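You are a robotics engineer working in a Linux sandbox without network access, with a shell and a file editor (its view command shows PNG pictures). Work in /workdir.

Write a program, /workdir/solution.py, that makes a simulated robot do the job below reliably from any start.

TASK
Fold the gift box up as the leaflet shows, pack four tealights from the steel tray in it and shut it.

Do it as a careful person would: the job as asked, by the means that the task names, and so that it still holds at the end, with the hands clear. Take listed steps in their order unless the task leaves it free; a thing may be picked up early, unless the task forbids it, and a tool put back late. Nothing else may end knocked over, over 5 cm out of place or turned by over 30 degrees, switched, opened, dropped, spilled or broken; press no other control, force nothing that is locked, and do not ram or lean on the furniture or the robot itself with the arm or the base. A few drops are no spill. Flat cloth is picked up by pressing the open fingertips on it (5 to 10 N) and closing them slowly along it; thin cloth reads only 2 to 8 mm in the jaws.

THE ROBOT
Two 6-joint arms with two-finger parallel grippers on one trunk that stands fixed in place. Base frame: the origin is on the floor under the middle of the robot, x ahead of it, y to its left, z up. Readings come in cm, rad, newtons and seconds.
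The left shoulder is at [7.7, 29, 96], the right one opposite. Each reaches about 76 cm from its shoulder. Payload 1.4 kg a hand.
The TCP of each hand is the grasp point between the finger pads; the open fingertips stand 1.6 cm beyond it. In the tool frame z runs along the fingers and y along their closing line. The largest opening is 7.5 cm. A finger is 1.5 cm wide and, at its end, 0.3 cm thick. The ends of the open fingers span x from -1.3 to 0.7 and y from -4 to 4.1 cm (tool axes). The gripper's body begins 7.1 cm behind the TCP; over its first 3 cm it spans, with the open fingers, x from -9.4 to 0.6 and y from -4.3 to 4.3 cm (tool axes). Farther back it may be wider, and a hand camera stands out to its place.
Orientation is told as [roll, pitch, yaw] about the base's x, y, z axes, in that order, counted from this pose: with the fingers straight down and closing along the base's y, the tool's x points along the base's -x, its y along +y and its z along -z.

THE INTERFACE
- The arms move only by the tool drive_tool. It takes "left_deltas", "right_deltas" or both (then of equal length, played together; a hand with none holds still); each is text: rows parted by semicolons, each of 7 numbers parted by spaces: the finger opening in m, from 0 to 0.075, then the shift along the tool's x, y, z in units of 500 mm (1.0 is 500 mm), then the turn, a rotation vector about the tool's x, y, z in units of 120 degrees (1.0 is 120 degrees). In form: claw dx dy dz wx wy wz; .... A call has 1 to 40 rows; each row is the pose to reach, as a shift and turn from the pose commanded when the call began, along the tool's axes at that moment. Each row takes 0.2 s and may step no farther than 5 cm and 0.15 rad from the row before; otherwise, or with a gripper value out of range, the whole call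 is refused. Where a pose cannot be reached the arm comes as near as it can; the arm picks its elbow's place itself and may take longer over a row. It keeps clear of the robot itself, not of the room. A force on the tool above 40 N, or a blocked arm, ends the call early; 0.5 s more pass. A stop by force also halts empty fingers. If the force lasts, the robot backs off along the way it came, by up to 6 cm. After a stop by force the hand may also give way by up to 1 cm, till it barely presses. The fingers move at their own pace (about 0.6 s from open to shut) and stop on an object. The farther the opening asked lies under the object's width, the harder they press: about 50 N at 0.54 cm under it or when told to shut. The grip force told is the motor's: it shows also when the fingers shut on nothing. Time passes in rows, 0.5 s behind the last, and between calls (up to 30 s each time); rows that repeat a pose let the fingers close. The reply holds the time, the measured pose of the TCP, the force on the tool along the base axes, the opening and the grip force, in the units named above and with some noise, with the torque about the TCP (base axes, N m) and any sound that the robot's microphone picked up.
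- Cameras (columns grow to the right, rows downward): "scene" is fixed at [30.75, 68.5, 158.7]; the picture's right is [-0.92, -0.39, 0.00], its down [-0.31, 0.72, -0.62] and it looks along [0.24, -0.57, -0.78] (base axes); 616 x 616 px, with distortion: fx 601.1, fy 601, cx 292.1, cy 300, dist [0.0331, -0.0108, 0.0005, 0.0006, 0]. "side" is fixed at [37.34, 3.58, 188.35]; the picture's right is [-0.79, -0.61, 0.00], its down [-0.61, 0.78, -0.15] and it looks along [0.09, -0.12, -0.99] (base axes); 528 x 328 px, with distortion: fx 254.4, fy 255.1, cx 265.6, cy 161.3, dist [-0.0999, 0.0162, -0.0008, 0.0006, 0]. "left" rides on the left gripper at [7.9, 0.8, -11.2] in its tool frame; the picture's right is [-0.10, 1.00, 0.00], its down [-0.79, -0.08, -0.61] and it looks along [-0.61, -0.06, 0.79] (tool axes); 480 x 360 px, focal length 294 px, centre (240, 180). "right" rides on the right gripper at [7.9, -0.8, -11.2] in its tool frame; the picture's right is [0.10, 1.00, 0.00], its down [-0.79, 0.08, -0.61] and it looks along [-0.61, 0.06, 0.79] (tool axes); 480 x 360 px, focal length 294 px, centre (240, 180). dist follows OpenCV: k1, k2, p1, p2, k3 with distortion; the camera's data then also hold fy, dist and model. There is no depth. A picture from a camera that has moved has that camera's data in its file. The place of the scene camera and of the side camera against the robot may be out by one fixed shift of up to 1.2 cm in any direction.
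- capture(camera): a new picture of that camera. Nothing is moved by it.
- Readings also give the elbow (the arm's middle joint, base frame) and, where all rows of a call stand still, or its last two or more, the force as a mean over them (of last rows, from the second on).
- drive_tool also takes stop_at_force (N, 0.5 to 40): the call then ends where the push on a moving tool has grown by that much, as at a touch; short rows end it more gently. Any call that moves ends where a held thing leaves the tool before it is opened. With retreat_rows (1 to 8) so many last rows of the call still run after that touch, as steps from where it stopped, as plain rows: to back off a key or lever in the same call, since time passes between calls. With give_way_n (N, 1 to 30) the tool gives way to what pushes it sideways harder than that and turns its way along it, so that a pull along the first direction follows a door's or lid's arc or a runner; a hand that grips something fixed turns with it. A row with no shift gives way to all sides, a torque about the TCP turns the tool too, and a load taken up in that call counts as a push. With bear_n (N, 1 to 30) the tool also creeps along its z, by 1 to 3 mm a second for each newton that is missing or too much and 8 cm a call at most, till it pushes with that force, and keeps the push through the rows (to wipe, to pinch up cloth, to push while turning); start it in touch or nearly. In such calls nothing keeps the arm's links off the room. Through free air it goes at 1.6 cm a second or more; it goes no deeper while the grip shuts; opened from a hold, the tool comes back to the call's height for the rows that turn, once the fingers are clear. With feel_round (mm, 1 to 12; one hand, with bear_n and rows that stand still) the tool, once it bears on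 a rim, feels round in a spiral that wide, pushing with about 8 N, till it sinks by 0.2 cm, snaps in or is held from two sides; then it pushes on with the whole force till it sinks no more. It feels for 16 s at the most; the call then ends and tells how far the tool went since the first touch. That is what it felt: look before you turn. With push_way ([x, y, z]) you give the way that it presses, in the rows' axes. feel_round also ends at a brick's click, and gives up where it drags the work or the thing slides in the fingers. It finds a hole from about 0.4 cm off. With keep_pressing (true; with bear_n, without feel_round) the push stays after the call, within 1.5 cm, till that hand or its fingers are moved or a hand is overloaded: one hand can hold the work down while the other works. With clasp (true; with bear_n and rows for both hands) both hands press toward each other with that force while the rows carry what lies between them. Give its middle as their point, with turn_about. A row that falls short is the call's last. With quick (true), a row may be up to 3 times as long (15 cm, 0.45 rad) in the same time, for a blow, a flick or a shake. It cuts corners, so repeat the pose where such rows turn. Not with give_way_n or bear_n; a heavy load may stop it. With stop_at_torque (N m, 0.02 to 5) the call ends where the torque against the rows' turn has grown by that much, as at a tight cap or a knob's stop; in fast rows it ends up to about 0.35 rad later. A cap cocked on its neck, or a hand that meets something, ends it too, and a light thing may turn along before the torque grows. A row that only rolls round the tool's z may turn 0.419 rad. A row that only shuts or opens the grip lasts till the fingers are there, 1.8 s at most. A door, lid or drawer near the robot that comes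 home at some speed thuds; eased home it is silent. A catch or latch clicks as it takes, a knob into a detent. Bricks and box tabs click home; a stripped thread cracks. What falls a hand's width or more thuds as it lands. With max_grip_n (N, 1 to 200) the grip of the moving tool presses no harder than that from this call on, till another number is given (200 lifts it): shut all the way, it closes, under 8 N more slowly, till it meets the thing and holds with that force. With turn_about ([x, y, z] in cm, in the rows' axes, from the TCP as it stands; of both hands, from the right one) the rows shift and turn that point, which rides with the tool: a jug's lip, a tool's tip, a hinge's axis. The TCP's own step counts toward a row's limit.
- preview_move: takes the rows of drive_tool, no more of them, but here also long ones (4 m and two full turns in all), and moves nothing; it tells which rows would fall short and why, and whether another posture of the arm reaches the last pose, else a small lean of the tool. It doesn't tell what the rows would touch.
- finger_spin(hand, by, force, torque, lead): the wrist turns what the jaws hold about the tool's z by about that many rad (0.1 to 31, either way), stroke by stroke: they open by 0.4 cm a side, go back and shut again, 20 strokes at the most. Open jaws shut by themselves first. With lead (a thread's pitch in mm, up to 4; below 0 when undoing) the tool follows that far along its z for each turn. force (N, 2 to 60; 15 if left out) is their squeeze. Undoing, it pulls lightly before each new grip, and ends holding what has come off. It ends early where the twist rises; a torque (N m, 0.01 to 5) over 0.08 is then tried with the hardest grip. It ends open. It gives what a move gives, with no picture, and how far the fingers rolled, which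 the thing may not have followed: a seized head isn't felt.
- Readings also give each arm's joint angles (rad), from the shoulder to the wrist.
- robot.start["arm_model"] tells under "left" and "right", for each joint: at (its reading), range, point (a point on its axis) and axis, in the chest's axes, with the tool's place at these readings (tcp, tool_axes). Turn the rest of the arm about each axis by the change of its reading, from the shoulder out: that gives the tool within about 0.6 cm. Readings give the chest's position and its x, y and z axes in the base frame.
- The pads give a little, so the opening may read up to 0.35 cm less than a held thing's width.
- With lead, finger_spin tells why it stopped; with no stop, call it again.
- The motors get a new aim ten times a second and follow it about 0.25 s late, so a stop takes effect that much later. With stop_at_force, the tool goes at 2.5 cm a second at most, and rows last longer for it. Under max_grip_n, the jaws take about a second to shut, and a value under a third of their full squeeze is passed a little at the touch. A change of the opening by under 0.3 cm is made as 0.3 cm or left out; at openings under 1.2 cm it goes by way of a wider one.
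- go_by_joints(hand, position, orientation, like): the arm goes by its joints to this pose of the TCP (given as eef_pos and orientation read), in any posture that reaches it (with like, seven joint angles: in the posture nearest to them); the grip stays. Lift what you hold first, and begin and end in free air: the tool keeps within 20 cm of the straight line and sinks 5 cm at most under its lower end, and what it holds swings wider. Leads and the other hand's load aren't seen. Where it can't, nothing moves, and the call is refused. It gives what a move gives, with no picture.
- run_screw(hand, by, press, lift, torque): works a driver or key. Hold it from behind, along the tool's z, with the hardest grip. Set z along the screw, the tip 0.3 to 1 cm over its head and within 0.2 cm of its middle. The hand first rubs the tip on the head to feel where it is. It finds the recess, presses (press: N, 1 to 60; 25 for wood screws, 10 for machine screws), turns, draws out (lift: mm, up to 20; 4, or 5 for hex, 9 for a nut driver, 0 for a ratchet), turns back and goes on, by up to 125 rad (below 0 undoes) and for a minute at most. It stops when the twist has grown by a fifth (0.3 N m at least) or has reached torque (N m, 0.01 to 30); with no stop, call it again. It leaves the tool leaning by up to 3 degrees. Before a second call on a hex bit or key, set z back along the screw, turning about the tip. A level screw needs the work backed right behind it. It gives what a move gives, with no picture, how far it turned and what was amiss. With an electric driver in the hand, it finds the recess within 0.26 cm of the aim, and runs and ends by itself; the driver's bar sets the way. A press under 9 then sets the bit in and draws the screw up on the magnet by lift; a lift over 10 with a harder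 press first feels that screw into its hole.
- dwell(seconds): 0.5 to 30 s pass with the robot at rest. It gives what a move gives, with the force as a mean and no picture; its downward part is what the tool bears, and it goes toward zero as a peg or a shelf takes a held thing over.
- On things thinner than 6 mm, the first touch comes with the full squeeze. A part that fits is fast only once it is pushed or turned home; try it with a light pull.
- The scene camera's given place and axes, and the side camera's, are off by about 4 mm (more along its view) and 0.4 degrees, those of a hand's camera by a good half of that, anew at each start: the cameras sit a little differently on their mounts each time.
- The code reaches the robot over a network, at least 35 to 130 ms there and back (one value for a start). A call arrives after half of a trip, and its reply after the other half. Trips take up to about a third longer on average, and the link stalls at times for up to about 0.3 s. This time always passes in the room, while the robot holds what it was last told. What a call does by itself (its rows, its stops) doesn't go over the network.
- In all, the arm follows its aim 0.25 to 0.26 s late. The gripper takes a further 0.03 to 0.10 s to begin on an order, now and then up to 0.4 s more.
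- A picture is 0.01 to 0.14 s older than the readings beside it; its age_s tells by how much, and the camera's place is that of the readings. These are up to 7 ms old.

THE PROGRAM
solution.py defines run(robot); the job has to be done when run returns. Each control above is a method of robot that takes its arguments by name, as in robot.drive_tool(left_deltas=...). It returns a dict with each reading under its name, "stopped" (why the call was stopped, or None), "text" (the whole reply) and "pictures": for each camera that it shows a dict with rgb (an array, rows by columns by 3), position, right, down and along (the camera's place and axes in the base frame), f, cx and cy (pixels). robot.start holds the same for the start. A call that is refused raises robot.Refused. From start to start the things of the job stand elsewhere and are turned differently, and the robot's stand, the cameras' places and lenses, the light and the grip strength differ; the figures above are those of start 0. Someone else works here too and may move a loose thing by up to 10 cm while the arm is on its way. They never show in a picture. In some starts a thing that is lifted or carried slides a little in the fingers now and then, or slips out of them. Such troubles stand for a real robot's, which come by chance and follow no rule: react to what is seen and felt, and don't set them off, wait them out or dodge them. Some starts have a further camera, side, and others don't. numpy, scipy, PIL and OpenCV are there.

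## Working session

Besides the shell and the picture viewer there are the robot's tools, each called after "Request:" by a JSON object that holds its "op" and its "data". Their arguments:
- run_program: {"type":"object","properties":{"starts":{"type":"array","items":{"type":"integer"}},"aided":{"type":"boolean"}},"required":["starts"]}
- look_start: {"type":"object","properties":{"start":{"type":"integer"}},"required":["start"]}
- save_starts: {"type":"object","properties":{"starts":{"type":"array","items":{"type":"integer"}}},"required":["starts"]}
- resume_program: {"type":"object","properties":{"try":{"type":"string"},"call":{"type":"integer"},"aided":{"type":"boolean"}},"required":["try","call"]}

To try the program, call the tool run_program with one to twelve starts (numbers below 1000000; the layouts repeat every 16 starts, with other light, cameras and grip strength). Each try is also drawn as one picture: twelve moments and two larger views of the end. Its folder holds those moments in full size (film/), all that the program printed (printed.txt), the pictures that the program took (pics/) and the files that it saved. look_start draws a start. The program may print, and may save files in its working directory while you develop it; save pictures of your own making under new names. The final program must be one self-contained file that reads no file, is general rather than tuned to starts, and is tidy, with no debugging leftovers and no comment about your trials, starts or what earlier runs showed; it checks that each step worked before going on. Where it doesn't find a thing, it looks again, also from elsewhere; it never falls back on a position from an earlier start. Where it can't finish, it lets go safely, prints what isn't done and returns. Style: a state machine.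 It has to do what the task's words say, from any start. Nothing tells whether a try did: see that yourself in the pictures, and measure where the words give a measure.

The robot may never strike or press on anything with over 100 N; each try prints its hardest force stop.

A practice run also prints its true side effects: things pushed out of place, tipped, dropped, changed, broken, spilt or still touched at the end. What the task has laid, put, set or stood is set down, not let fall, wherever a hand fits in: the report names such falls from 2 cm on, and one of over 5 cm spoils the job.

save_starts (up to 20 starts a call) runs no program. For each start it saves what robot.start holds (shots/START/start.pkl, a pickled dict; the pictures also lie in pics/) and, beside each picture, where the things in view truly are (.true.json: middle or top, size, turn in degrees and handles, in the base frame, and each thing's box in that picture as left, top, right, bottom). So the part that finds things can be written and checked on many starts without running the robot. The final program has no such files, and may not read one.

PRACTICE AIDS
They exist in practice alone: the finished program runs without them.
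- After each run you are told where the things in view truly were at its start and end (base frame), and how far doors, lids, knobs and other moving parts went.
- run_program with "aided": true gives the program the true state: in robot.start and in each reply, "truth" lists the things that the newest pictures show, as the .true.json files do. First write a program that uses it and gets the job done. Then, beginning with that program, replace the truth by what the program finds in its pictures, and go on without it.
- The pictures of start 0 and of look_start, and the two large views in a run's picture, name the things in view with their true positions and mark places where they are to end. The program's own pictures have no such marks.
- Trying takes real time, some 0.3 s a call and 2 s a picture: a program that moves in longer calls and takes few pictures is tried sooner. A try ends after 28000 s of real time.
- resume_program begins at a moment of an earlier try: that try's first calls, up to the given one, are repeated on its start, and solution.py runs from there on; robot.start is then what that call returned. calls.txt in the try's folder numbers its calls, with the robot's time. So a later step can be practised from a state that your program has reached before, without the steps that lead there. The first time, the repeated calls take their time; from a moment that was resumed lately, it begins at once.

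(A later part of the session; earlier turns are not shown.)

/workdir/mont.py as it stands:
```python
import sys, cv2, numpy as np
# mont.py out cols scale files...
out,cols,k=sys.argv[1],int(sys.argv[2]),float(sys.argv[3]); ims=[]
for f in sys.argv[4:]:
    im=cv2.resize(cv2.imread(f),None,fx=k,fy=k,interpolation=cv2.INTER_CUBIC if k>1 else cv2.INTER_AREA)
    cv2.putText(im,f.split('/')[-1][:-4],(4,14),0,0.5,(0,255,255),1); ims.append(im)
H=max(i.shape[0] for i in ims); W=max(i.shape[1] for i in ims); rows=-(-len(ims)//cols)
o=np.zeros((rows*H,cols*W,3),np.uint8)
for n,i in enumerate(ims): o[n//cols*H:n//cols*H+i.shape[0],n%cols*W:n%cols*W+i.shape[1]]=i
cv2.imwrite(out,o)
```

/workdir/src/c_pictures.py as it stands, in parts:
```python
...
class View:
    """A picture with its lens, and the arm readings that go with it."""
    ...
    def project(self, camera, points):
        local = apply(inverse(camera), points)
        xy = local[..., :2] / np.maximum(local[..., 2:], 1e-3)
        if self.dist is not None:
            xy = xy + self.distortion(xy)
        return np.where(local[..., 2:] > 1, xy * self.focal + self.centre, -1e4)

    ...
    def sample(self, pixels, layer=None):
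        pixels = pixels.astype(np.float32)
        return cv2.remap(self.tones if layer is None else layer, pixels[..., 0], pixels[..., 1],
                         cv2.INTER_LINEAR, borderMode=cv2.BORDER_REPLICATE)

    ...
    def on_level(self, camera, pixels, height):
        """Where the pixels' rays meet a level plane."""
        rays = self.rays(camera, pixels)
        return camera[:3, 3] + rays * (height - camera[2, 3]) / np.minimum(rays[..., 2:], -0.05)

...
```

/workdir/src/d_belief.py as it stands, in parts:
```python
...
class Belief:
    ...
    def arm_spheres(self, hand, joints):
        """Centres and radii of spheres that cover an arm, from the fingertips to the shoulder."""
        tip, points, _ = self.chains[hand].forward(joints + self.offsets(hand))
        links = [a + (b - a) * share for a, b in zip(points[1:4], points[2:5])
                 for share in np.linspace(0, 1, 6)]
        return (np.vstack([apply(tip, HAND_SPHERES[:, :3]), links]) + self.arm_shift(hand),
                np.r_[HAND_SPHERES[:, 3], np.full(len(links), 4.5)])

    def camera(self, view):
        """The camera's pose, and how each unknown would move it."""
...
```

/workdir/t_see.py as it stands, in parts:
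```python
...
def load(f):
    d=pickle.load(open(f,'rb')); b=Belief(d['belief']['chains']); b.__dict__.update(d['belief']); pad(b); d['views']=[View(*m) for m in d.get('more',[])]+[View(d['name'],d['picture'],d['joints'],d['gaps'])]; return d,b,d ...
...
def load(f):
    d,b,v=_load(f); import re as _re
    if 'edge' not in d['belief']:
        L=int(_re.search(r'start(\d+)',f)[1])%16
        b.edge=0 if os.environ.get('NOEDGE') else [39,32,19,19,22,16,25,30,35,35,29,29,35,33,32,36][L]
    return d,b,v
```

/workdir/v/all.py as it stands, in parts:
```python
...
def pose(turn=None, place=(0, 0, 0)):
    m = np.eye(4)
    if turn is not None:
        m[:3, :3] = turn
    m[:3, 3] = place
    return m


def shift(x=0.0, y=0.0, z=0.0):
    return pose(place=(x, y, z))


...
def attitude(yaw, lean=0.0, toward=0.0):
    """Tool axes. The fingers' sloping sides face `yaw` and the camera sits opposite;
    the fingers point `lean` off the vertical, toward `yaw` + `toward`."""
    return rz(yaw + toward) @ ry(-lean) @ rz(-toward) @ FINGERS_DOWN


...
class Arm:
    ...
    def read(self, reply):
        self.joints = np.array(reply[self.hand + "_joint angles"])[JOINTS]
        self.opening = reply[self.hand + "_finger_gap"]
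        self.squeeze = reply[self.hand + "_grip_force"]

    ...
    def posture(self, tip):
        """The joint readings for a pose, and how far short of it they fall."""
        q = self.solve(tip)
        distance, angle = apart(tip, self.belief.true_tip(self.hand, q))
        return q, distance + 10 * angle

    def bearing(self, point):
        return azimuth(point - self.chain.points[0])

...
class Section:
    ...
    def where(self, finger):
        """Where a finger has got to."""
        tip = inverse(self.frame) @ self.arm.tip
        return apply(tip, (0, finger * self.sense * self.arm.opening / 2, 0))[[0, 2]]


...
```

Request:
{"op": "run_program", "data": {"starts": [30,28,15,21], "aided": true}}

```text
start 30: the program ran to its end; ended at 255 s after 190 calls; force stops 1, the hardest at 43 N; side effects: gift tray was pushed out of place; picture: runs/108_start30/film.png
truly, at the start (base frame, cm): gift box middle [46.1, 42.2, 74.1], turned 170.0 degrees; tealight middle [47.8, -9.2, 75.4], turned 147.0 degrees; gift box inside top [46.1, 42.1, 74.3], turned 170.0 degrees; tealight middle [36.0, -12.3, 75.4], turned -153.0 degrees; tealight middle [42.8, -16.8, 75.4], turned -173.0 degrees; tealight middle [40.9, -4.8, 75.4], turned 167.0 degrees; gift box right lid wing middle [33.0, 22.2, 74.1], turned to 0.0 degrees (shut 90.0, open 0.0); gift box right back ear middle [33.9, 33.1, 74.1], turned to 0.0 degrees (shut 90.0, open 0.0); gift box lid middle [42.5, 20.9, 74.1], turned to 0.0 degrees (shut 90.0, open 0.0); gift box back wall middle [44.3, 31.3, 74.1], turned to -0.0 degrees (shut 90.0, open 0.0); gift box lid flap middle [40.8, 11.0, 74.1], turned to 0.0 degrees (shut 90.0, open 0.0); gift box right side middle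 [35.7, 44.0, 74.1], turned to 0.0 degrees (shut 90.0, open 0.0); gift box left lid wing middle [51.9, 19.0, 74.1], turned to 0.0 degrees (shut 90.0, open 0.0); gift box left back ear middle [54.7, 29.6, 74.1], turned to 0.0 degrees (shut 90.0, open 0.0); leaflet middle [43.0, -59.4, 125.3], turned -180.0 degrees; gift box left side middle [56.6, 40.4, 74.1], turned to 0.0 degrees (shut 90.0, open 0.0)
truly, at the end (base frame, cm): gift box middle [28.1, 42.4, 74.2], turned 172.0 degrees; tealight middle [37.3, -35.3, 75.4], turned -161.0 degrees; gift box inside top [28.0, 42.2, 74.3], turned 172.0 degrees; tealight middle [37.2, -44.4, 75.4], turned -120.0 degrees; tealight middle [45.2, -35.6, 75.4], turned 180.0 degrees; tealight middle [45.1, -44.5, 75.4], turned -142.0 degrees; gift box right side middle [19.6, 43.6, 76.5], turned to 80.7 degrees (shut 90.0, open 0.0); gift box right front ear middle [21.2, 54.8, 76.5], turned to -1.1 degrees (shut 90.0, open 0.0); gift box right back ear middle [18.0, 32.7, 76.5], turned to -1.1 degrees (shut 90.0, open 0.0); gift box front wall middle [29.7, 53.4, 74.2], turned to 0.0 degrees (shut 90.0, open 0.0); gift box back wall middle [26.5, 31.4, 74.2], turned to -0.1 degrees (shut 90.0, open 0.0); gift box wall top middle [30.1, 56.1, 74.1], turned to 0.0 degrees (shut 90.0, open 0.0); gift box inner wall middle [30.4, 58.7, 74.2], turned to 0.0 degrees (shut 90.0, open 0.0); gift box left side middle [38.5, 40.9, 74.2], turned to 0.0 degrees (shut 90.0, open 0.0); gift box left front ear middle [40.1, 52.0, 74.2], turned to 0.1 degrees (shut 90.0, open 0.0); gift box left back ear middle [36.9, 30.0, 74.2], turned to 0.0 degrees (shut 90.0, open 0.0)
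truly, parts that move: gift box right lid wing turns from 90 (shut) to 0 (open) degrees: 0 at the start, 0 to 0.9 on the way, 0.9 at the end; gift box right back ear turns from 90 (shut) to 0 (open) degrees: 0 at the start, -6.7 to 0.1 on the way, -1.1 at the end; gift box lid turns from 90 (shut) to 0 (open) degrees: 0 at the start, 0 to 0.8 on the way, 0 at the end; gift box back wall turns from 90 (shut) to 0 (open) degrees: -0 at the start, -1.5 to 2.9 on the way, -0.1 at the end; gift box lid flap turns from 90 (shut) to 0 (open) degrees: 0 at the start, 0 to 0 on the way, 0 at the end; gift box right side turns from 90 (shut) to 0 (open) degrees: 0 at the start, 0 to 139.2 on the way, 80.7 at the end; gift box left lid wing turns from 90 (shut) to 0 (open) degrees: 0 at the start, 0 to 0 on the way, 0 at the end; gift box left back ear turns from 90 (shut) to 0 (open) degrees: 0 at the start, 0 to 0.1 on the way, 0 at the end

start 28: the program ran to its end; ended at 177 s after 133 calls; force stops 0; side effects: gift tray was pushed out of place; picture: runs/108_start28/film.png
truly, at the start (base frame, cm): gift box middle [49.8, 35.0, 74.1], turned -169.0 degrees; tealight middle [51.5, -17.9, 75.4], turned -92.0 degrees; gift box inside top [49.9, 34.9, 74.3], turned -169.0 degrees; tealight middle [58.7, -14.0, 75.4], turned -112.0 degrees; tealight middle [47.3, -10.0, 75.4], turned -132.0 degrees; tealight middle [54.5, -6.1, 75.4], turned -152.0 degrees; gift box right back ear middle [41.6, 22.2, 74.1], turned to 0.0 degrees (shut 90.0, open 0.0); gift box right lid wing middle [44.6, 11.7, 74.1], turned to 0.0 degrees (shut 90.0, open 0.0); gift box right side middle [39.5, 33.0, 74.1], turned to 0.0 degrees (shut 90.0, open 0.0); gift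 box back wall middle [52.0, 24.1, 74.1], turned to -0.0 degrees (shut 90.0, open 0.0); gift box lid middle [54.0, 13.8, 74.1], turned to 0.0 degrees (shut 90.0, open 0.0); steel tray middle [53.0, -12.0, 74.6], turned 28.0 degrees; gift box right front ear middle [37.3, 44.0, 74.1], turned to -0.0 degrees (shut 90.0, open 0.0); gift box lid flap middle [55.9, 3.9, 74.1], turned to 0.0 degrees (shut 90.0, open 0.0); gift box left lid wing middle [63.4, 15.3, 74.1], turned to 0.0 degrees (shut 90.0, open 0.0); gift box left back ear middle [62.3, 26.2, 74.1], turned to 0.0 degrees (shut 90.0, open 0.0)
truly, at the end (base frame, cm): gift box middle [47.9, 34.7, 74.2], turned -168.0 degrees; tealight middle [40.9, -36.2, 75.4], turned -159.0 degrees; gift box inside top [47.9, 34.6, 74.3], turned -168.0 degrees; tealight middle [41.0, -45.7, 75.4], turned -116.0 degrees; tealight middle [49.1, -36.3, 75.4], turned -179.0 degrees; tealight middle [49.2, -45.2, 75.4], turned -141.0 degrees; gift box right side middle [39.0, 32.8, 76.4], turned to 67.7 degrees (shut 90.0, open 0.0); gift box right back ear middle [41.4, 22.0, 76.4], turned to 0.0 degrees (shut 90.0, open 0.0); gift box right front ear middle [36.6, 43.8, 76.4], turned to 0.1 degrees (shut 90.0, open 0.0); gift box back wall middle [50.2, 23.9, 74.1], turned to -0.0 degrees (shut 90.0, open 0.0); gift box front wall middle [45.5, 45.6, 74.2], turned to 0.1 degrees (shut 90.0, open 0.0); gift box wall top middle [44.9, 48.2, 74.2], turned to -0.0 degrees (shut 90.0, open 0.0); gift box inner wall middle [44.3, 50.9, 74.2], turned to -0.0 degrees (shut 90.0, open 0.0); gift box right lid wing middle [43.3, 11.3, 74.2], turned to 0.1 degrees (shut 90.0, open 0.0); gift box left side middle [58.2, 37.0, 74.2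], turned to 0.1 degrees (shut 90.0, open 0.0); gift box lid middle [52.5, 13.6, 74.1], turned to 0.0 degrees (shut 90.0, open 0.0)
truly, parts that move: gift box right back ear turns from 90 (shut) to 0 (open) degrees: 0 at the start, 0 to 0 on the way, 0 at the end; gift box right lid wing turns from 90 (shut) to 0 (open) degrees: 0 at the start, 0 to 0.1 on the way, 0.1 at the end; gift box right side turns from 90 (shut) to 0 (open) degrees: 0 at the start, 0 to 118.7 on the way, 67.7 at the end; gift box back wall turns from 90 (shut) to 0 (open) degrees: -0 at the start, -0 to 0.7 on the way, -0 at the end; gift box lid turns from 90 (shut) to 0 (open) degrees: 0 at the start, 0 to 0 on the way, 0 at the end; gift box right front ear turns from 90 (shut) to 0 (open) degrees: -0 at the start, -0 to 0.1 on the way, 0.1 at the end; gift box lid flap turns from 90 (shut) to 0 (open) degrees: 0 at the start, 0 to 0 on the way, 0 at the end; gift box left lid wing turns from 90 (shut) to 0 (open) degrees: 0 at the start, 0 to 0 on the way, 0 at the end

start 15: the program ran to its end; ended at 101 s after 86 calls; force stops 0; side effects: gift tray was pushed out of place; picture: runs/108_start15/film.png
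truly, at the start (base frame, cm): gift box middle [51.3, 37.2, 74.1], turned 162.0 degrees; tealight middle [48.0, -10.8, 75.4], turned 39.0 degrees; gift box inside top [51.2, 37.0, 74.3], turned 162.0 degrees; tealight middle [56.2, -10.9, 75.4], turned 59.0 degrees; tealight middle [56.1, -19.9, 75.4], turned 19.0 degrees; tealight middle [47.9, -19.8, 75.4], turned -1.0 degrees; gift box right lid wing middle [35.5, 19.2, 74.1], turned to 0.0 degrees (shut 90.0, open 0.0); gift box lid flap middle [41.6, 7.0, 74.1], turned to 0.0 degrees (shut 90.0, open 0.0); gift box lid middle [44.7, 16.6, 74.1], turned to 0.0 degrees (shut 90.0, open 0.0); gift box right back ear middle [37.9, 29.9, 74.1], turned to 0.0 degrees (shut 90.0, open 0.0); steel tray middle [52.1, -15.3, 74.6], turned 179.0 degrees; gift box back wall middle [47.9, 26.6, 74.1], turned to -0.0 degrees (shut 90.0, open 0.0); gift box left lid wing middle [53.7, 13.4, 74.1], turned to 0.0 degrees (shut 90.0, open 0.0); gift box right side middle [41.2, 40.4, 74.1], turned to 0.0 degrees (shut 90.0, open 0.0); gift box left back ear middle [58.0, 23.5, 74.1], turned to 0.0 degrees (shut 90.0, open 0.0)
truly, at the end (base frame, cm): gift box middle [51.3, 37.2, 74.1], turned 162.0 degrees; tealight middle [40.5, -34.0, 75.4], turned 41.0 degrees; gift box inside top [51.2, 37.0, 74.3], turned 162.0 degrees; tealight middle [40.7, -43.0, 75.4], turned 1.0 degrees; tealight middle [48.8, -33.9, 75.4], turned 61.0 degrees; tealight middle [48.9, -42.9, 75.4], turned 23.0 degrees; steel tray middle [44.7, -38.4, 74.6], turned -179.0 degrees; gift box right side middle [41.2, 40.4, 74.1], turned to 0.0 degrees (shut 90.0, open 0.0); gift box right back ear middle [37.9, 29.9, 74.1], turned to 0.0 degrees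 (shut 90.0, open 0.0); gift box right front ear middle [44.7, 51.1, 74.1], turned to -0.0 degrees (shut 90.0, open 0.0); gift box right lid wing middle [35.5, 19.2, 74.1], turned to 0.0 degrees (shut 90.0, open 0.0); gift box back wall middle [47.9, 26.6, 74.1], turned to -0.0 degrees (shut 90.0, open 0.0); gift box front wall middle [54.7, 47.7, 74.1], turned to -0.0 degrees (shut 90.0, open 0.0); gift box wall top middle [55.5, 50.3, 74.1], turned to -0.0 degrees (shut 90.0, open 0.0); gift box inner wall middle [56.3, 52.9, 74.1], turned to 0.0 degrees (shut 90.0, open 0.0); gift box lid middle [44.7, 16.6, 74.1], turned to 0.0 degrees (shut 90.0, open 0.0)
truly, parts that move: gift box right lid wing turns from 90 (shut) to 0 (open) degrees: 0 at the start, 0 to 0 on the way, 0 at the end; gift box lid flap turns from 90 (shut) to 0 (open) degrees: 0 at the start, 0 to 0 on the way, 0 at the end; gift box lid turns from 90 (shut) to 0 (open) degrees: 0 at the start, 0 to 0 on the way, 0 at the end; gift box right back ear turns from 90 (shut) to 0 (open) degrees: 0 at the start, 0 to 0 on the way, 0 at the end; gift box back wall turns from 90 (shut) to 0 (open) degrees: -0 at the start, -0 to -0 on the way, -0 at the end; gift box left lid wing turns from 90 (shut) to 0 (open) degrees: 0 at the start, 0 to 0 on the way, 0 at the end; gift box right side turns from 90 (shut) to 0 (open) degrees: 0 at the start, 0 to 0 on the way, 0 at the end; gift box left back ear turns from 90 (shut) to 0 (open) degrees: 0 at the start, 0 to 0 on the way, 0 at the end

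start 21: the program ran to its end; ended at 95 s after 86 calls; force stops 0; side effects: gift tray was pushed out of place; picture: runs/108_start21/film.png
truly, at the start (base frame, cm): gift box middle [29.9, 38.0, 74.1], turned -162.0 degrees; tealight middle [34.6, -19.3, 75.4], turned 21.0 degrees; gift box inside top [29.9, 37.9, 74.3], turned -162.0 degrees; tealight middle [42.3, -16.4, 75.4], turned 41.0 degrees; tealight middle [39.1, -8.0, 75.4], turned 81.0 degrees; tealight middle [31.4, -10.9, 75.4], turned 61.0 degrees; gift box back wall middle [33.4, 27.5, 74.1], turned to -0.0 degrees (shut 90.0, open 0.0); gift box left back ear middle [43.4, 30.9, 74.1], turned to 0.0 degrees (shut 90.0, open 0.0); gift box right back ear middle [23.4, 24.2, 74.1], turned to 0.0 degrees (shut 90.0, open 0.0); gift box lid middle [36.7, 17.5, 74.1], turned to 0.0 degrees (shut 90.0, open 0.0); steel tray middle [36.9, -13.6, 74.6], turned -159.0 degrees; gift box left side middle [39.9, 41.4, 74.1], turned to 0.0 degrees (shut 90.0, open 0.0); gift box left lid wing middle [45.9, 20.2, 74.1], turned to 0.0 degrees (shut 90.0, open 0.0); gift box right side middle [19.8, 34.7, 74.1], turned to 0.0 degrees (shut 90.0, open 0.0); gift box right lid wing middle [27.8, 14.2, 74.1], turned to 0.0 degrees (shut 90.0, open 0.0); gift box lid flap middle [39.9, 7.9, 74.1], turned to 0.0 degrees (shut 90.0, open 0.0)
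truly, at the end (base frame, cm): gift box middle [29.9, 38.0, 74.1], turned -162.0 degrees; tealight middle [36.1, -35.9, 75.4], turned 39.0 degrees; gift box inside top [29.9, 37.9, 74.3], turned -162.0 degrees; tealight middle [36.2, -44.9, 75.4], turned -1.0 degrees; tealight middle [44.5, -36.3, 75.4], turned 57.0 degrees; tealight middle [44.3, -45.4, 75.4], turned 17.0 degrees; steel tray middle [40.6, -40.6, 74.6], turned 179.0 degrees; gift box front wall middle [26.4, 48.5, 74.1], turned to -0.0 degrees (shut 90.0, open 0.0); gift box wall top middle [25.5, 51.1, 74.1], turned to -0.0 degrees (shut 90.0, open 0.0); gift box left side middle [39.9, 41.4, 74.1], turned to 0.0 degrees (shut 90.0, open 0.0); gift box right side middle [19.8, 34.7, 74.1], turned to 0.0 degrees (shut 90.0, open 0.0); gift box left front ear middle [36.3, 52.0, 74.1], turned to -0.0 degrees (shut 90.0, open 0.0); gift box inner wall middle [24.6, 53.7, 74.1], turned to 0.0 degrees (shut 90.0, open 0.0); gift box right front ear middle [16.3, 45.3, 74.1], turned to -0.0 degrees (shut 90.0, open 0.0); gift box back wall middle [33.4, 27.5, 74.1], turned to -0.0 degrees (shut 90.0, open 0.0); gift box left back ear middle [43.4, 30.9, 74.1], turned to 0.0 degrees (shut 90.0, open 0.0)
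truly, parts that move: gift box back wall turns from 90 (shut) to 0 (open) degrees: -0 at the start, -0 to -0 on the way, -0 at the end; gift box left back ear turns from 90 (shut) to 0 (open) degrees: 0 at the start, 0 to 0 on the way, 0 at the end; gift box right back ear turns from 90 (shut) to 0 (open) degrees: 0 at the start, 0 to 0 on the way, 0 at the end; gift box lid turns from 90 (shut) to 0 (open) degrees: 0 at the start, 0 to 0 on the way, 0 at the end; gift box left side turns from 90 (shut) to 0 (open) degrees: 0 at the start, 0 to 0 on the way, 0 at the end; gift box left lid wing turns from 90 (shut) to 0 (open) degrees: 0 at the start, 0 to 0 on the way, 0 at the end; gift box right side turns from 90 (shut) to 0 (open) degrees: 0 at the start, 0 to 0 on the way, 0 at the end; gift box right lid wing turns from 90 (shut) to 0 (open) degrees: 0 at the start, 0 to 0 on the way, 0 at the end
```

```bash
cd /workdir; for s in 30 28 15 21; do echo S$s; grep "TOUCH\|GRIP\|none" runs/108_start$s/log.txt; done; sed -n '/^limits/,$p' runs/108_start30/log.txt | cut -c1-210 | head -40; cat v/feat.log
```

```text
S30
TOUCH z 0.29 (true 0.57) light-tip away 1.05 across -0.00; first estimate away -0.64 across 0.16; turn -20
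GRIP off 0.0 real -0.25 held True True open 4.8
TOUCH z 0.54 (true 0.79) light-tip away 0.51 across 0.09; first estimate away -0.31 across -0.13; turn -59
GRIP off -1.2 real -1.26 held True True open 4.7
TOUCH z 0.36 (true 0.61) light-tip away 0.41 across 0.01; first estimate away -0.32 across -0.03; turn -1
GRIP off 0.6 real 0.58 held True True open 4.8
TOUCH z 0.55 (true 0.79) light-tip away 0.65 across -0.16; first estimate away -0.37 across 0.04; turn -69
GRIP off -0.6 real -0.57 held True True open 4.8
S28
TOUCH z 0.39 (true 0.55) light-tip away 0.17 across 0.07; first estimate away 0.11 across -0.12; turn -0
GRIP off 1.2 real 1.27 held True True open 4.7
TOUCH z 1.16 (true 1.32) light-tip away -1.87 across 0.18; first estimate away 2.24 across 0.04; turn -74
GRIP off 0.0 real 0.04 held False False open 0.0
TOUCH z 0.36 (true 0.52) light-tip away 0.37 across -0.03; first estimate away -0.20 across 0.00; turn -1
GRIP off -0.6 real -0.67 held True True open 4.7
TOUCH z 0.57 (true 0.69) light-tip away 0.66 across -0.02; first estimate away -0.44 across -0.01; turn -69
GRIP off 1.6 real 1.79 held True True open 4.7
S15
TOUCH z 0.46 (true 0.49) light-tip away 0.62 across -0.25; first estimate away -0.24 across 0.33; turn 1
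GRIP off -1.6 real -1.50 held True True open 4.7
TOUCH z 0.50 (true 0.65) light-tip away -0.03 across -0.26; first estimate away 0.11 across 0.14; turn -59
GRIP off 0.6 real 0.59 held True True open 4.8
TOUCH z 0.29 (true 0.45) light-tip away 0.40 across -0.07; first estimate away -0.10 across 0.06; turn -0
GRIP off 0.0 real -0.20 held True True open 4.8
TOUCH z 0.36 (true 0.53) light-tip away 0.40 across -0.11; first estimate away -0.22 across 0.17; turn -60
GRIP off -1.0 real -0.93 held True True open 4.8
S21
TOUCH z 0.44 (true 0.61) light-tip away -0.26 across -0.27; first estimate away 0.44 across 0.32; turn -20
GRIP off 1.0 real 0.90 held True True open 4.8
TOUCH z 0.57 (true 0.75) light-tip away 0.30 across -0.26; first estimate away -0.24 across 0.24; turn -59
GRIP off -0.8 real -0.70 held True True open 4.8
TOUCH z 0.37 (true 0.55) light-tip away 0.50 across 0.10; first estimate away -0.17 across -0.02; turn -0
GRIP off 2.0 real 2.07 held True True open 4.7
TOUCH z 0.40 (true 0.58) light-tip away 0.60 across 0.03; first estimate away -0.39 across 0.10; turn -70
GRIP off 0.0 real -0.13 held True True open 4.8
limits [[-2.58 -1.54  0.03 -1.54  0.03 -2.06]
 [ 3.02  2.06  3.05  1.54  3.11  2.06]] offsets [ 0.   -0.   -0.    0.08  0.03 -0.04]
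== raise_first_side (call 86, t 91, real 0)
[91] fold_up le 190/134 x1 box -0.1 -0.1 0 z0.1 |
[95] fold_up le 285/211 x1 box -0.1 -0.2 0 z0.2 |
  row 3 q [-0.59  0.6   2.    0.48  1.57  0.86] aim-q [ 0.01 -0.01  0.    0.    0.    0.01] cmd-q [0.01 0.09 0.03 0.03 0.12 0.02] F [-1.8, -1.6, 17.4] g4.7 tip [-0.1   0.13 -0.24]
  row 6 q [-0.54  0.66  1.88  0.64  1.64  0.92] aim-q [ 0.   -0.01  0.    0.01  0.01  0.  ] cmd-q [ 0.01  0.09  0.02 -0.    0.1   0.02] F [-3.0, -1.1, 17.4] g4.6 tip [ 0.    0.06 -0.16]
  row 9 q [-0.49  0.75  1.73  0.81  1.73  0.98] aim-q [-0.   -0.   -0.    0.01 -0.01 -0.  ] cmd-q [ 0.    0.1   0.01 -0.04  0.06  0.03] F [-2.3, -1.3, 17.1] g4.2 tip [ 0.02  0.07 -0.18]
  row 12 q [-0.46  0.87  1.55  1.    1.79  1.04] aim-q [ 0.   -0.01  0.    0.    0.    0.  ] cmd-q [ 0.01  0.09  0.02 -0.1   0.04  0.05] F [-1.1, -0.3, 16.8] g4.2 tip [ 0.04  0.07 -0.19]
  row 15 q [-0.42  1.    1.37  1.19  1.85  1.11] aim-q [ 0.   -0.01  0.    0.01  0.    0.  ] cmd-q [ 0.01  0.09  0.01 -0.14  0.02  0.06] F [-3.2, -1.3, 17.1] g4.2 tip [ 0.1   0.02 -0.27]
  row 18 q [-0.39  1.13  1.16  1.39  1.89  1.17] aim-q [ 0.   -0.    0.    0.02  0.01  0.01] cmd-q [ 0.01  0.1   0.   -0.18  0.01  0.08] F [-9.4, -2.2, 21.9] g4.1 tip [ 0.3   0.   -0.33]
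   [104] fold_up/nick !! ['stopped in row 1 (left hand): the force on the tool passed its limit at 43 N (the readings are from after the stop)']
  row 19 q [-0.39  1.15  1.09  1.4   1.91  1.15] aim-q [ 0.    0.04 -0.    0.08  0.01  0.05] cmd-q [ 0.01  0.13 -0.   -0.13  0.01  0.12] F [1.8, 0.4, 11.6] g4.2 tip [ 1.95  0.78 -0.08]
[108] fold_up le 276/207 x1 box -0.3 -0.2 -0 z0.3 |
  row 3 q [-0.62  0.52  2.18  0.34  1.52  0.85] aim-q [ 0.    0.01 -0.03  0.02 -0.01 -0.01] cmd-q [-0.01  0.1   0.02  0.05  0.13 -0.04] F [3.5, -1.8, 22.8] g4.6 tip [-0.61 -0.32 -0.37]
  row 6 q [-0.58  0.57  2.07  0.48  1.56  0.89] aim-q [ 0.01  0.   -0.02  0.02  0.03 -0.  ] cmd-q [0.01 0.1  0.   0.04 0.14 0.01] F [-0.8, -0.8, 19.6] g4.6 tip [-0.16 -0.48 -0.24]
  row 9 q [-0.54  0.64  1.93  0.64  1.64  0.94] aim-q [ 0.01  0.01 -0.03  0.02  0.04 -0.  ] cmd-q [ 0.02  0.1  -0.01 -0.    0.12  0.02] F [-0.4, 0.0, 21.6] g4.4 tip [-0.15 -0.57 -0.23]
  row 12 q [-0.49  0.74  1.78  0.82  1.71  1.01] aim-q [ 0.01  0.01 -0.03  0.02  0.04 -0.  ] cmd-q [ 0.01  0.1  -0.01 -0.05  0.09  0.04] F [0.0, 1.2, 20.8] g4.4 tip [-0.04 -0.6  -0.21]
  row 15 q [-0.45  0.84  1.62  0.99  1.77  1.07] aim-q [ 0.    0.02 -0.03  0.03  0.04 -0.  ] cmd-q [ 0.01  0.11 -0.02 -0.09  0.07  0.05] F [-0.4, 1.5, 22.0] g4.4 tip [ 0.07 -0.58 -0.21]
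  row 18 q [-0.42  0.96  1.45  1.17  1.83  1.13] aim-q [ 0.    0.03 -0.04  0.04  0.04  0.  ] cmd-q [ 0.01  0.12 -0.04 -0.12  0.05  0.06] F [1.3, 0.7, 21.5] g4.3 tip [ 0.13 -0.6  -0.18]
  row 21 q [-0.39  1.1   1.25  1.37  1.87  1.2 ] aim-q [ 0.    0.03 -0.04  0.05  0.04  0.  ] cmd-q [ 0.01  0.12 -0.04 -0.17  0.04  0.07] F [1.4, 0.9, 21.4] g4.3 tip [ 0.3  -0.63 -0.27]
[124] fold_up le 277/215 x1 box -0.0 -0.2 0 z0.3 | s+=11~2(12)
  row 3 q [-0.67  0.43  2.31  0.31  1.51  0.82] aim-q [ 0.    0.01 -0.03  0.    0.   -0.01] cmd-q [-0.    0.05  0.02  0.01  0.12 -0.04] F [6.5, -1.1, 14.9] g4.5 tip [-0.96 -0.79 -0.24]
  row 6 q [-0.65  0.47  2.25  0.39  1.54  0.84] aim-q [ 0.   -0.   -0.02  0.    0.03 -0.01] cmd-q [0.01 0.08 0.   0.03 0.14 0.  ] F [0.5, -1.4, 18.7] g4.5 tip [-0.32 -0.87 -0.24]
  row 9 q [-0.59  0.53  2.14  0.53  1.61  0.9 ] aim-q [ 0.    0.   -0.03  0.01  0.04 -0.01] cmd-q [ 0.01  0.09 -0.01  0.    0.13  0.01] F [0.7, 0.2, 18.6] g4.4 tip [-0.22 -0.95 -0.2 ]
  row 12 q [-0.54  0.62  2.    0.7   1.68  0.97] aim-q [ 0.    0.   -0.02  0.    0.04 -0.01] cmd-q [ 0.01  0.09 -0.   -0.05  0.11  0.02] F [0.8, 1.2, 21.0] g4.4 tip [-0.11 -0.99 -0.16]
  row 15 q [-0.5   0.72  1.85  0.86  1.75  1.04] aim-q [ 0.    0.01 -0.02  0.01  0.05 -0.01] cmd-q [ 0.01  0.09 -0.02 -0.09  0.09  0.03] F [0.2, -1.5, 19.8] g4.3 tip [-0.08 -1.01 -0.17]
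  row 18 q [-0.46  0.83  1.71  1.02  1.8   1.11] aim-q [ 0.    0.01 -0.03  0.02  0.05 -0.01] cmd-q [ 0.01  0.1  -0.03 -0.13  0.07  0.05] F [0.9, 0.6, 22.0] g4.3 tip [-0.01 -1.08 -0.22]
  row 21 q [-0.43  0.95  1.54  1.2   1.85  1.18] aim-q [ 0.    0.02 -0.03  0.02  0.05 -0.01] cmd-q [ 0.01  0.1  -0.03 -0.17  0.06  0.06] F [1.6, -0.4, 22.0] g4.3 tip [ 0.07 -1.04 -0.23]
  row 22 q [-0.42  0.98  1.5   1.25  1.86  1.2 ] aim-q [ 0.    0.02 -0.04  0.04  0.05 -0.  ] cmd-q [ 0.01  0.11 -0.05 -0.17  0.05  0.06] F [2.4, 0.6, 22.3] g4.3 tip [ 0.12 -1.04 -0.29]
[141] fold_up le 263/197 x1 box -0.0 -0.2 0 z0.2 | s+=24~2(24)
[149] fold_up le 265/191 x2 box -0.1 -0.3 0 z0.2 | s+=20~2(21)
  row 3 q [-0.79  0.33  2.47  0.27  1.51  0.72] aim-q [ 0.01  0.02 -0.04 -0.01 -0.   -0.01] cmd-q [ 0.    0.05  0.01 -0.01  0.12 -0.03] F [5.1, 0.2, 11.5] g4.5 tip [-1.31 -0.96 -0.06]
   [155] fold_up/nick !! ["left hand out of reach, approached as far as the arm can: row 1 (row 1: the arm would meet the robot's body; short by 0.5 cm and 0.017 rad)"]
  row 6 q [-0.8   0.33  2.47  0.27  1.51  0.72] aim-q [ 0.04  0.04 -0.08  0.06  0.06  0.03] cmd-q [ 0.05  0.12 -0.07  0.08  0.17  0.03] F [6.0, -0.6, 10.7] g4.5 tip [-0.92 -0.98 -0.16]
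   [156] fold_up/nick !! ["left hand out of reach, approached as far as the arm can: row 1 (row 1: the arm would meet the robot's body; short by 1.4 cm and 0.122 rad)"]
  row 9 q [-0.8   0.33  2.47  0.27  1.51  0.72] aim-q [ 0.11  0.1  -0.18  0.19  0.15  0.1 ] cmd-q [ 0.11  0.18 -0.17  0.18  0.23  0.12] F [5.4, 0.0, 11.1] g4.5 tip [-0.95 -0.98 -0.46]
  row 12 q [-0.62  0.54  2.18  0.63  1.73  0.92] aim-q [-0.   -0.03 -0.01 -0.02  0.01 -0.02] cmd-q [ 0.01  0.05  0.   -0.08  0.07  0.01] F [4.8, -1.7, 30.9] g4.2 tip [-1.03 -1.12 -0.48]
  row 15 q [-0.57  0.64  2.05  0.78  1.8   1.  ] aim-q [-0.   -0.03 -0.01 -0.02  0.02 -0.02] cmd-q [ 0.    0.05 -0.01 -0.12  0.05  0.02] F [5.0, -1.5, 30.8] g4.2 tip [-1.07 -1.19 -0.49]
  row 18 q [-0.52  0.76  1.92  0.94  1.85  1.07] aim-q [-0.01 -0.03 -0.01 -0.02  0.02 -0.02] cmd-q [ 0.    0.04 -0.01 -0.17  0.03  0.03] F [8.3, -1.7, 30.6] g4.2 tip [-0.98 -1.2  -0.48]
```

```bash
cd /workdir && python - <<'E'
from t_see import *
import re
for r in sorted(glob.glob('runs/10[67]_start*')):
    fs=sorted(glob.glob(r+'/looks/[0-9]*.pkl')); d=pickle.load(open(fs[-1],'rb')); x=d['belief']['x']
    L=open(r+'/log.txt').read()
    st=re.findall(r'\[(\d+)\] \S*/(\w+) !! .*?row (\d+) \((\w)\w+ hand\): the (force|arm was bl)',L)
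    print(r[5:], 'L',x[24:30],'R',x[30:36],' '.join('%s:%s%s%s'%(a,b[:4],d,c) for a,b,c,d,e in st))
E
cat v/feat.log
```

```text
106_start0 L [ 0.   -0.    0.01 -0.07 -0.01  0.04] R [ 0.02 -0.01  0.01  0.01  0.02  0.07] 118:flatl10
106_start1 L [0.01 0.   0.01 0.04 0.02 0.01] R [ 0.01 -0.01  0.01 -0.05  0.08  0.04] 
106_start11 L [ 0.    0.    0.02 -0.01 -0.02  0.04] R [ 0.   -0.    0.01 -0.02  0.01  0.04] 
106_start13 L [ 0.    0.01 -0.   -0.04  0.01 -0.05] R [ 0.   -0.    0.01 -0.02  0.   -0.03] 346:tuckr8
106_start15 L [0.   0.   0.   0.01 0.02 0.07] R [-0.   -0.03  0.02  0.05 -0.01 -0.04] 
106_start2 L [ 0.01 -0.    0.01 -0.04  0.02  0.04] R [ 0.01  0.    0.02 -0.02  0.03  0.08] 
106_start3 L [-0.01  0.01  0.01  0.03 -0.06  0.01] R [ 0.   -0.01  0.01 -0.07  0.01 -0.05] 319:foldr3
106_start6 L [ 0.   -0.    0.01 -0.03  0.03  0.04] R [ 0.01 -0.01  0.01 -0.07  0.02 -0.07] 687:slidr5
106_start7 L [-0.    0.01  0.01  0.02 -0.01  0.03] R [ 0.01 -0.    0.01  0.01  0.03 -0.04] 
106_start8 L [ 0.01  0.   -0.01 -0.03  0.02  0.06] R [ 0.   -0.    0.01 -0.01 -0.01 -0.04] 
107_start0 L [-0.   -0.01  0.01 -0.07 -0.01  0.05] R [ 0.   -0.01  0.04 -0.04  0.02  0.05] 99:nickl16
107_start13 L [ 0.   -0.01  0.03 -0.05  0.01 -0.05] R [ 0.    0.    0.   -0.03  0.   -0.02] 
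107_start15 L [ 0.   -0.    0.01  0.01  0.02  0.07] R [-0.   -0.01  0.01  0.05 -0.01 -0.04] 443:nickr18 452:nickr18 472:flatr16 481:flatr16
107_start20 L [ 0.   -0.    0.03 -0.07  0.   -0.03] R [ 0.   -0.02  0.07 -0.15 -0.02 -0.  ] 
107_start21 L [ 0.   -0.    0.01  0.11  0.01 -0.  ] R [-0.   -0.01  0.03 -0.01 -0.01 -0.04] 69:nickl20 181:scool13
107_start25 L [ 0.   -0.01  0.01 -0.01  0.01  0.07] R [ 0.   -0.01  0.03 -0.    0.01 -0.02] 
107_start26 L [-0.   -0.    0.02 -0.06 -0.02 -0.03] R [-0.   -0.01  0.04 -0.02  0.01 -0.07] 
107_start28 L [-0.   -0.02  0.03  0.02 -0.   -0.04] R [ 0.    0.    0.01 -0.02  0.04 -0.01] 39:nickl17 47:scool11 81:nickl18 158:flatl18 168:flatl16 359:tuckl7 449:tuckl8
107_start30 L [ 0.01  0.   -0.03  0.12  0.03 -0.04] R [-0.   -0.02  0.03 -0.04  0.02  0.03] 41:nickl19 50:nickl18 59:nickl19 81:scool5 256:foldl2
107_start7 L [-0.   -0.01  0.06 -0.02 -0.01  0.02] R [ 0.    0.    0.01  0.    0.02 -0.04] 
```

```bash
cd /workdir && ls runs/108_start28/t*.png; python mont.py v/m.png 4 0.8 runs/108_start28/t*.png runs/108_start30/t*.png
```

```text
runs/108_start28/t36.png
runs/108_start28/t51.png
runs/108_start28/t61.png
runs/108_start28/t75.png
```

View /workdir/v/m.png

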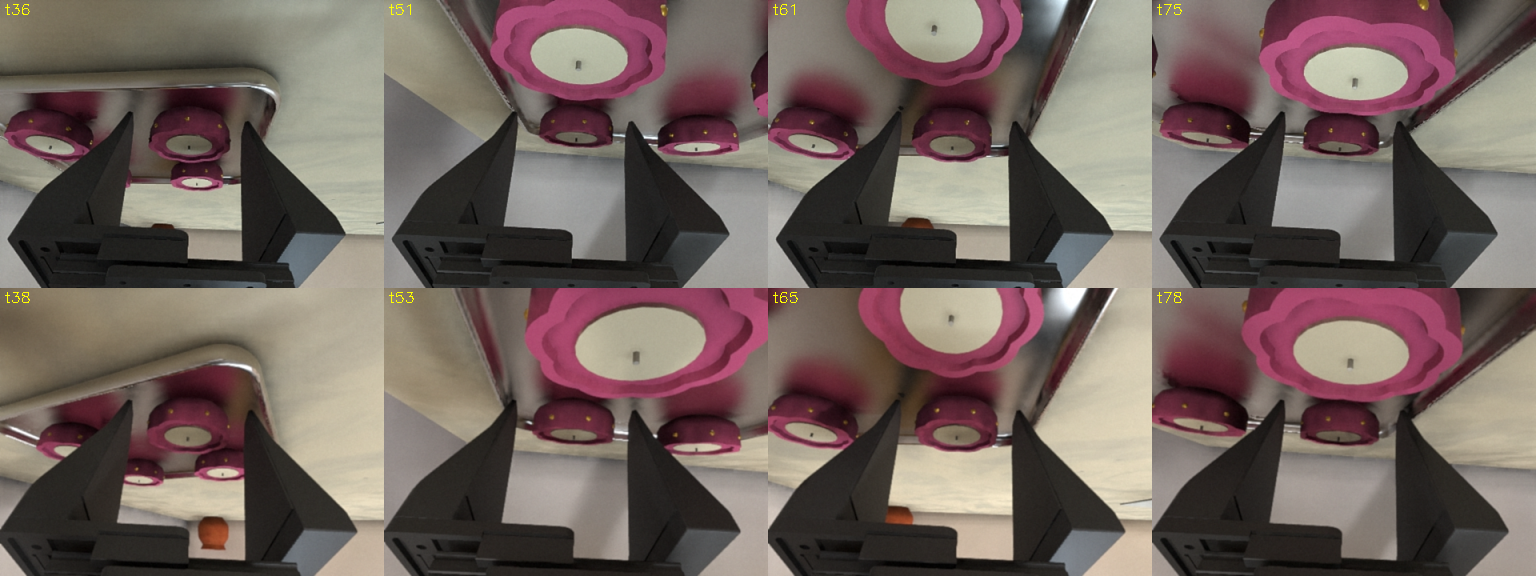

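```bash
cd /workdir && python - <<'E'
from t_see import *
class R: start={}; Refused=Exception
job,name,n,truth=pickle.load(open('runs/107_start15/cp/558_pack.pkl','rb'))
arm=job.arms['right']; b=job.belief
for x in (36,41,49):
  for y in (-36,-45):
    out=[]
    for turn in (0,30,60,90):
        p=np.array([x,y,74.8]); t=pose(attitude(arm.bearing(p)-turn,28),p); row=[]
        for tt in (t,shift(z=7.2)@t,t@shift(z=-11)):
            q,s=arm.posture(tt); c,r=b.arm_spheres('right',q); m=c[:,2]+r>109
            row.append((c[m,1]-r[m]).min())
        out.append('%d: '%turn+' '.join('%.1f'%v for v in row))
    print(x,y,' | '.join(out))
E
cat v/feat.log; ls v/feat*
```

```text
36 -36 0: -37.6 -39.4 -39.4 | 30: -36.3 -37.4 -34.0 | 60: -35.5 -36.1 -33.8 | 90: -35.5 -36.0 -33.5
36 -45 0: -43.0 -47.1 -46.8 | 30: -42.0 -45.5 -42.0 | 60: -41.9 -45.1 -40.3 | 90: -43.0 -46.0 -41.3
41 -36 0: -37.9 -39.6 -39.5 | 30: -36.5 -37.5 -34.2 | 60: -35.6 -36.2 -33.7 | 90: -35.5 -36.0 -33.4
41 -45 0: -43.5 -47.4 -47.1 | 30: -42.3 -45.6 -42.3 | 60: -42.1 -45.0 -40.2 | 90: -43.0 -45.8 -40.9
49 -36 0: -38.2 -39.7 -39.7 | 30: -36.6 -37.6 -34.5 | 60: -35.7 -36.2 -33.6 | 90: -35.5 -36.0 -33.1
49 -45 0: -44.1 -47.7 -47.5 | 30: -42.8 -45.9 -42.6 | 60: -42.3 -45.1 -40.3 | 90: -42.9 -45.5 -40.6
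v/feat.log<stdin>:3: DeprecationWarning: Pickle, copy, and deepcopy support will be removed from itertools in Python 3.14.
```

```bash
cd /workdir && cat > t_wax.py <<'E'
from t_see import *
def discs(self,camera,height):
    warm,red,_=np.moveaxis(self.tones,-1,0); pink=(red>0.4)&(red>warm+0.03)
    labels,count=ndimage.label(ndimage.binary_fill_holes(pink)&~pink); out=[]
    green=self.rgb[...,1].astype(float)
    for i,w in enumerate(ndimage.find_objects(labels)):
        rows,cols=np.nonzero(labels[w]==i+1)
        if len(rows)<30: continue
        px=np.c_[cols+w[1].start,rows+w[0].start]; P=self.on_level(camera,px,height); m=P.mean(0)
        radii=2*np.sqrt(np.maximum(np.linalg.eigvalsh(np.cov(P[:,:2].T)),0))
        if not(radii[0]>.65*radii[1] and .8<radii.mean()<2): continue
        across=np.cross([0,0,1],m-camera[:3,3]); across/=np.linalg.norm(across)
        s=np.linspace(-2,2,161); line=self.project(camera,m+s[:,None]*across)[None]
        g=self.sample(line,green.astype(np.float32))[0]; hi=np.median(g[abs(s)<1]); lo=np.median(g[abs(s)>1.6])
        width=np.clip((np.where(abs(s)<.8,hi,g)-lo)/(hi-lo)*2-.5,0,1).sum()*.025
        d=m-camera[:3,3]
        out.append((m,2*np.std((P-m)@across),width/2,np.linalg.norm(d),np.degrees(np.arccos(-d[2]/np.linalg.norm(d)))))
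    return out
for r in sys.argv[1:]:
  for run in sorted(glob.glob('runs/%s*'%r)):
    L={}
    for f in sorted(glob.glob(run+'/looks/lights*.pkl')):
        d=pickle.load(open(f,'rb')); v=View(d['name'],d['picture'],None,None); h=d['height'] or d['table']+WAX
        for m,r1,r2,dist,ang in discs(v,d['camera'],h):
            k='far' if dist>31 else 'mid' if dist>20 else 'near' if dist>12 else None
            if k: L.setdefault(k,[]).append((r1,r2))
    print(run[5:],*['%s n%d %.3f~%.3f %.3f~%.3f |'%(k,len(L[k]),*np.c_[np.mean(L[k],0),np.std(L[k],0)].ravel()) for k in sorted(L)])
E
OMP_NUM_THREADS=1 python t_wax.py 107 108 106; cat v/feat.log
```

```text
107_start0 far n20 1.456~0.007 1.390~0.011 | mid n9 1.433~0.016 1.395~0.011 | near n2 1.357~0.004 1.332~0.007 |
107_start13 far n21 1.499~0.011 1.426~0.008 | mid n7 1.488~0.007 1.442~0.006 | near n4 1.455~0.020 1.414~0.018 |
107_start15 far n25 1.481~0.010 1.404~0.007 | mid n14 1.415~0.017 1.373~0.011 | near n1 1.367~0.000 1.344~0.000 |
107_start20 far n21 1.441~0.010 1.392~0.014 | mid n8 1.419~0.007 1.387~0.015 | near n2 1.385~0.000 1.356~0.003 |
107_start21 far n21 1.513~0.018 1.416~0.012 | mid n9 1.456~0.015 1.401~0.013 | near n4 1.417~0.026 1.361~0.023 |
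107_start25 far n21 1.439~0.010 1.389~0.012 | mid n8 1.419~0.015 1.387~0.010 | near n4 1.387~0.034 1.365~0.031 |
107_start26 far n22 1.450~0.014 1.384~0.015 | mid n8 1.403~0.018 1.366~0.011 | near n4 1.334~0.015 1.308~0.008 |
107_start28
107_start30 far n9 1.465~0.013 1.408~0.017 | mid n5 1.420~0.013 1.385~0.007 | near n1 1.330~0.000 1.306~0.000 |
107_start7
108_start15 far n5 1.487~0.007 1.413~0.006 | mid n9 1.455~0.016 1.408~0.012 | near n7 1.443~0.015 1.414~0.016 |
108_start21 far n5 1.505~0.014 1.426~0.006 | mid n10 1.476~0.020 1.426~0.015 | near n6 1.481~0.014 1.428~0.014 |
108_start28 far n5 1.488~0.015 1.417~0.011 | mid n9 1.473~0.025 1.422~0.021 | near n8 1.416~0.132 1.379~0.130 |
108_start30 far n6 1.502~0.014 1.447~0.007 | mid n10 1.512~0.066 1.464~0.046 | near n8 1.520~0.048 1.467~0.039 |
106_start0
106_start1 far n21 1.492~0.019 1.408~0.009 | mid n8 1.457~0.016 1.405~0.008 | near n4 1.415~0.027 1.377~0.021 |
106_start11 far n20 1.509~0.014 1.417~0.008 | mid n9 1.477~0.020 1.417~0.010 | near n4 1.437~0.020 1.384~0.017 |
106_start13
106_start15
106_start2 far n21 1.492~0.014 1.412~0.015 | mid n7 1.472~0.017 1.427~0.010 | near n4 1.402~0.042 1.364~0.045 |
106_start3 far n20 1.449~0.011 1.406~0.010 | mid n9 1.444~0.013 1.415~0.009 | near n3 1.403~0.034 1.360~0.030 |
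106_start6 far n20 1.459~0.016 1.400~0.019 | mid n13 1.454~0.017 1.405~0.021 | near n4 1.416~0.016 1.397~0.021 |
106_start7 far n18 1.498~0.016 1.418~0.015 | mid n11 1.480~0.020 1.427~0.013 | near n4 1.413~0.043 1.377~0.041 |
106_start8 far n20 1.470~0.015 1.399~0.011 | mid n9 1.434~0.021 1.391~0.015 | near n3 1.358~0.022 1.328~0.024 |
```

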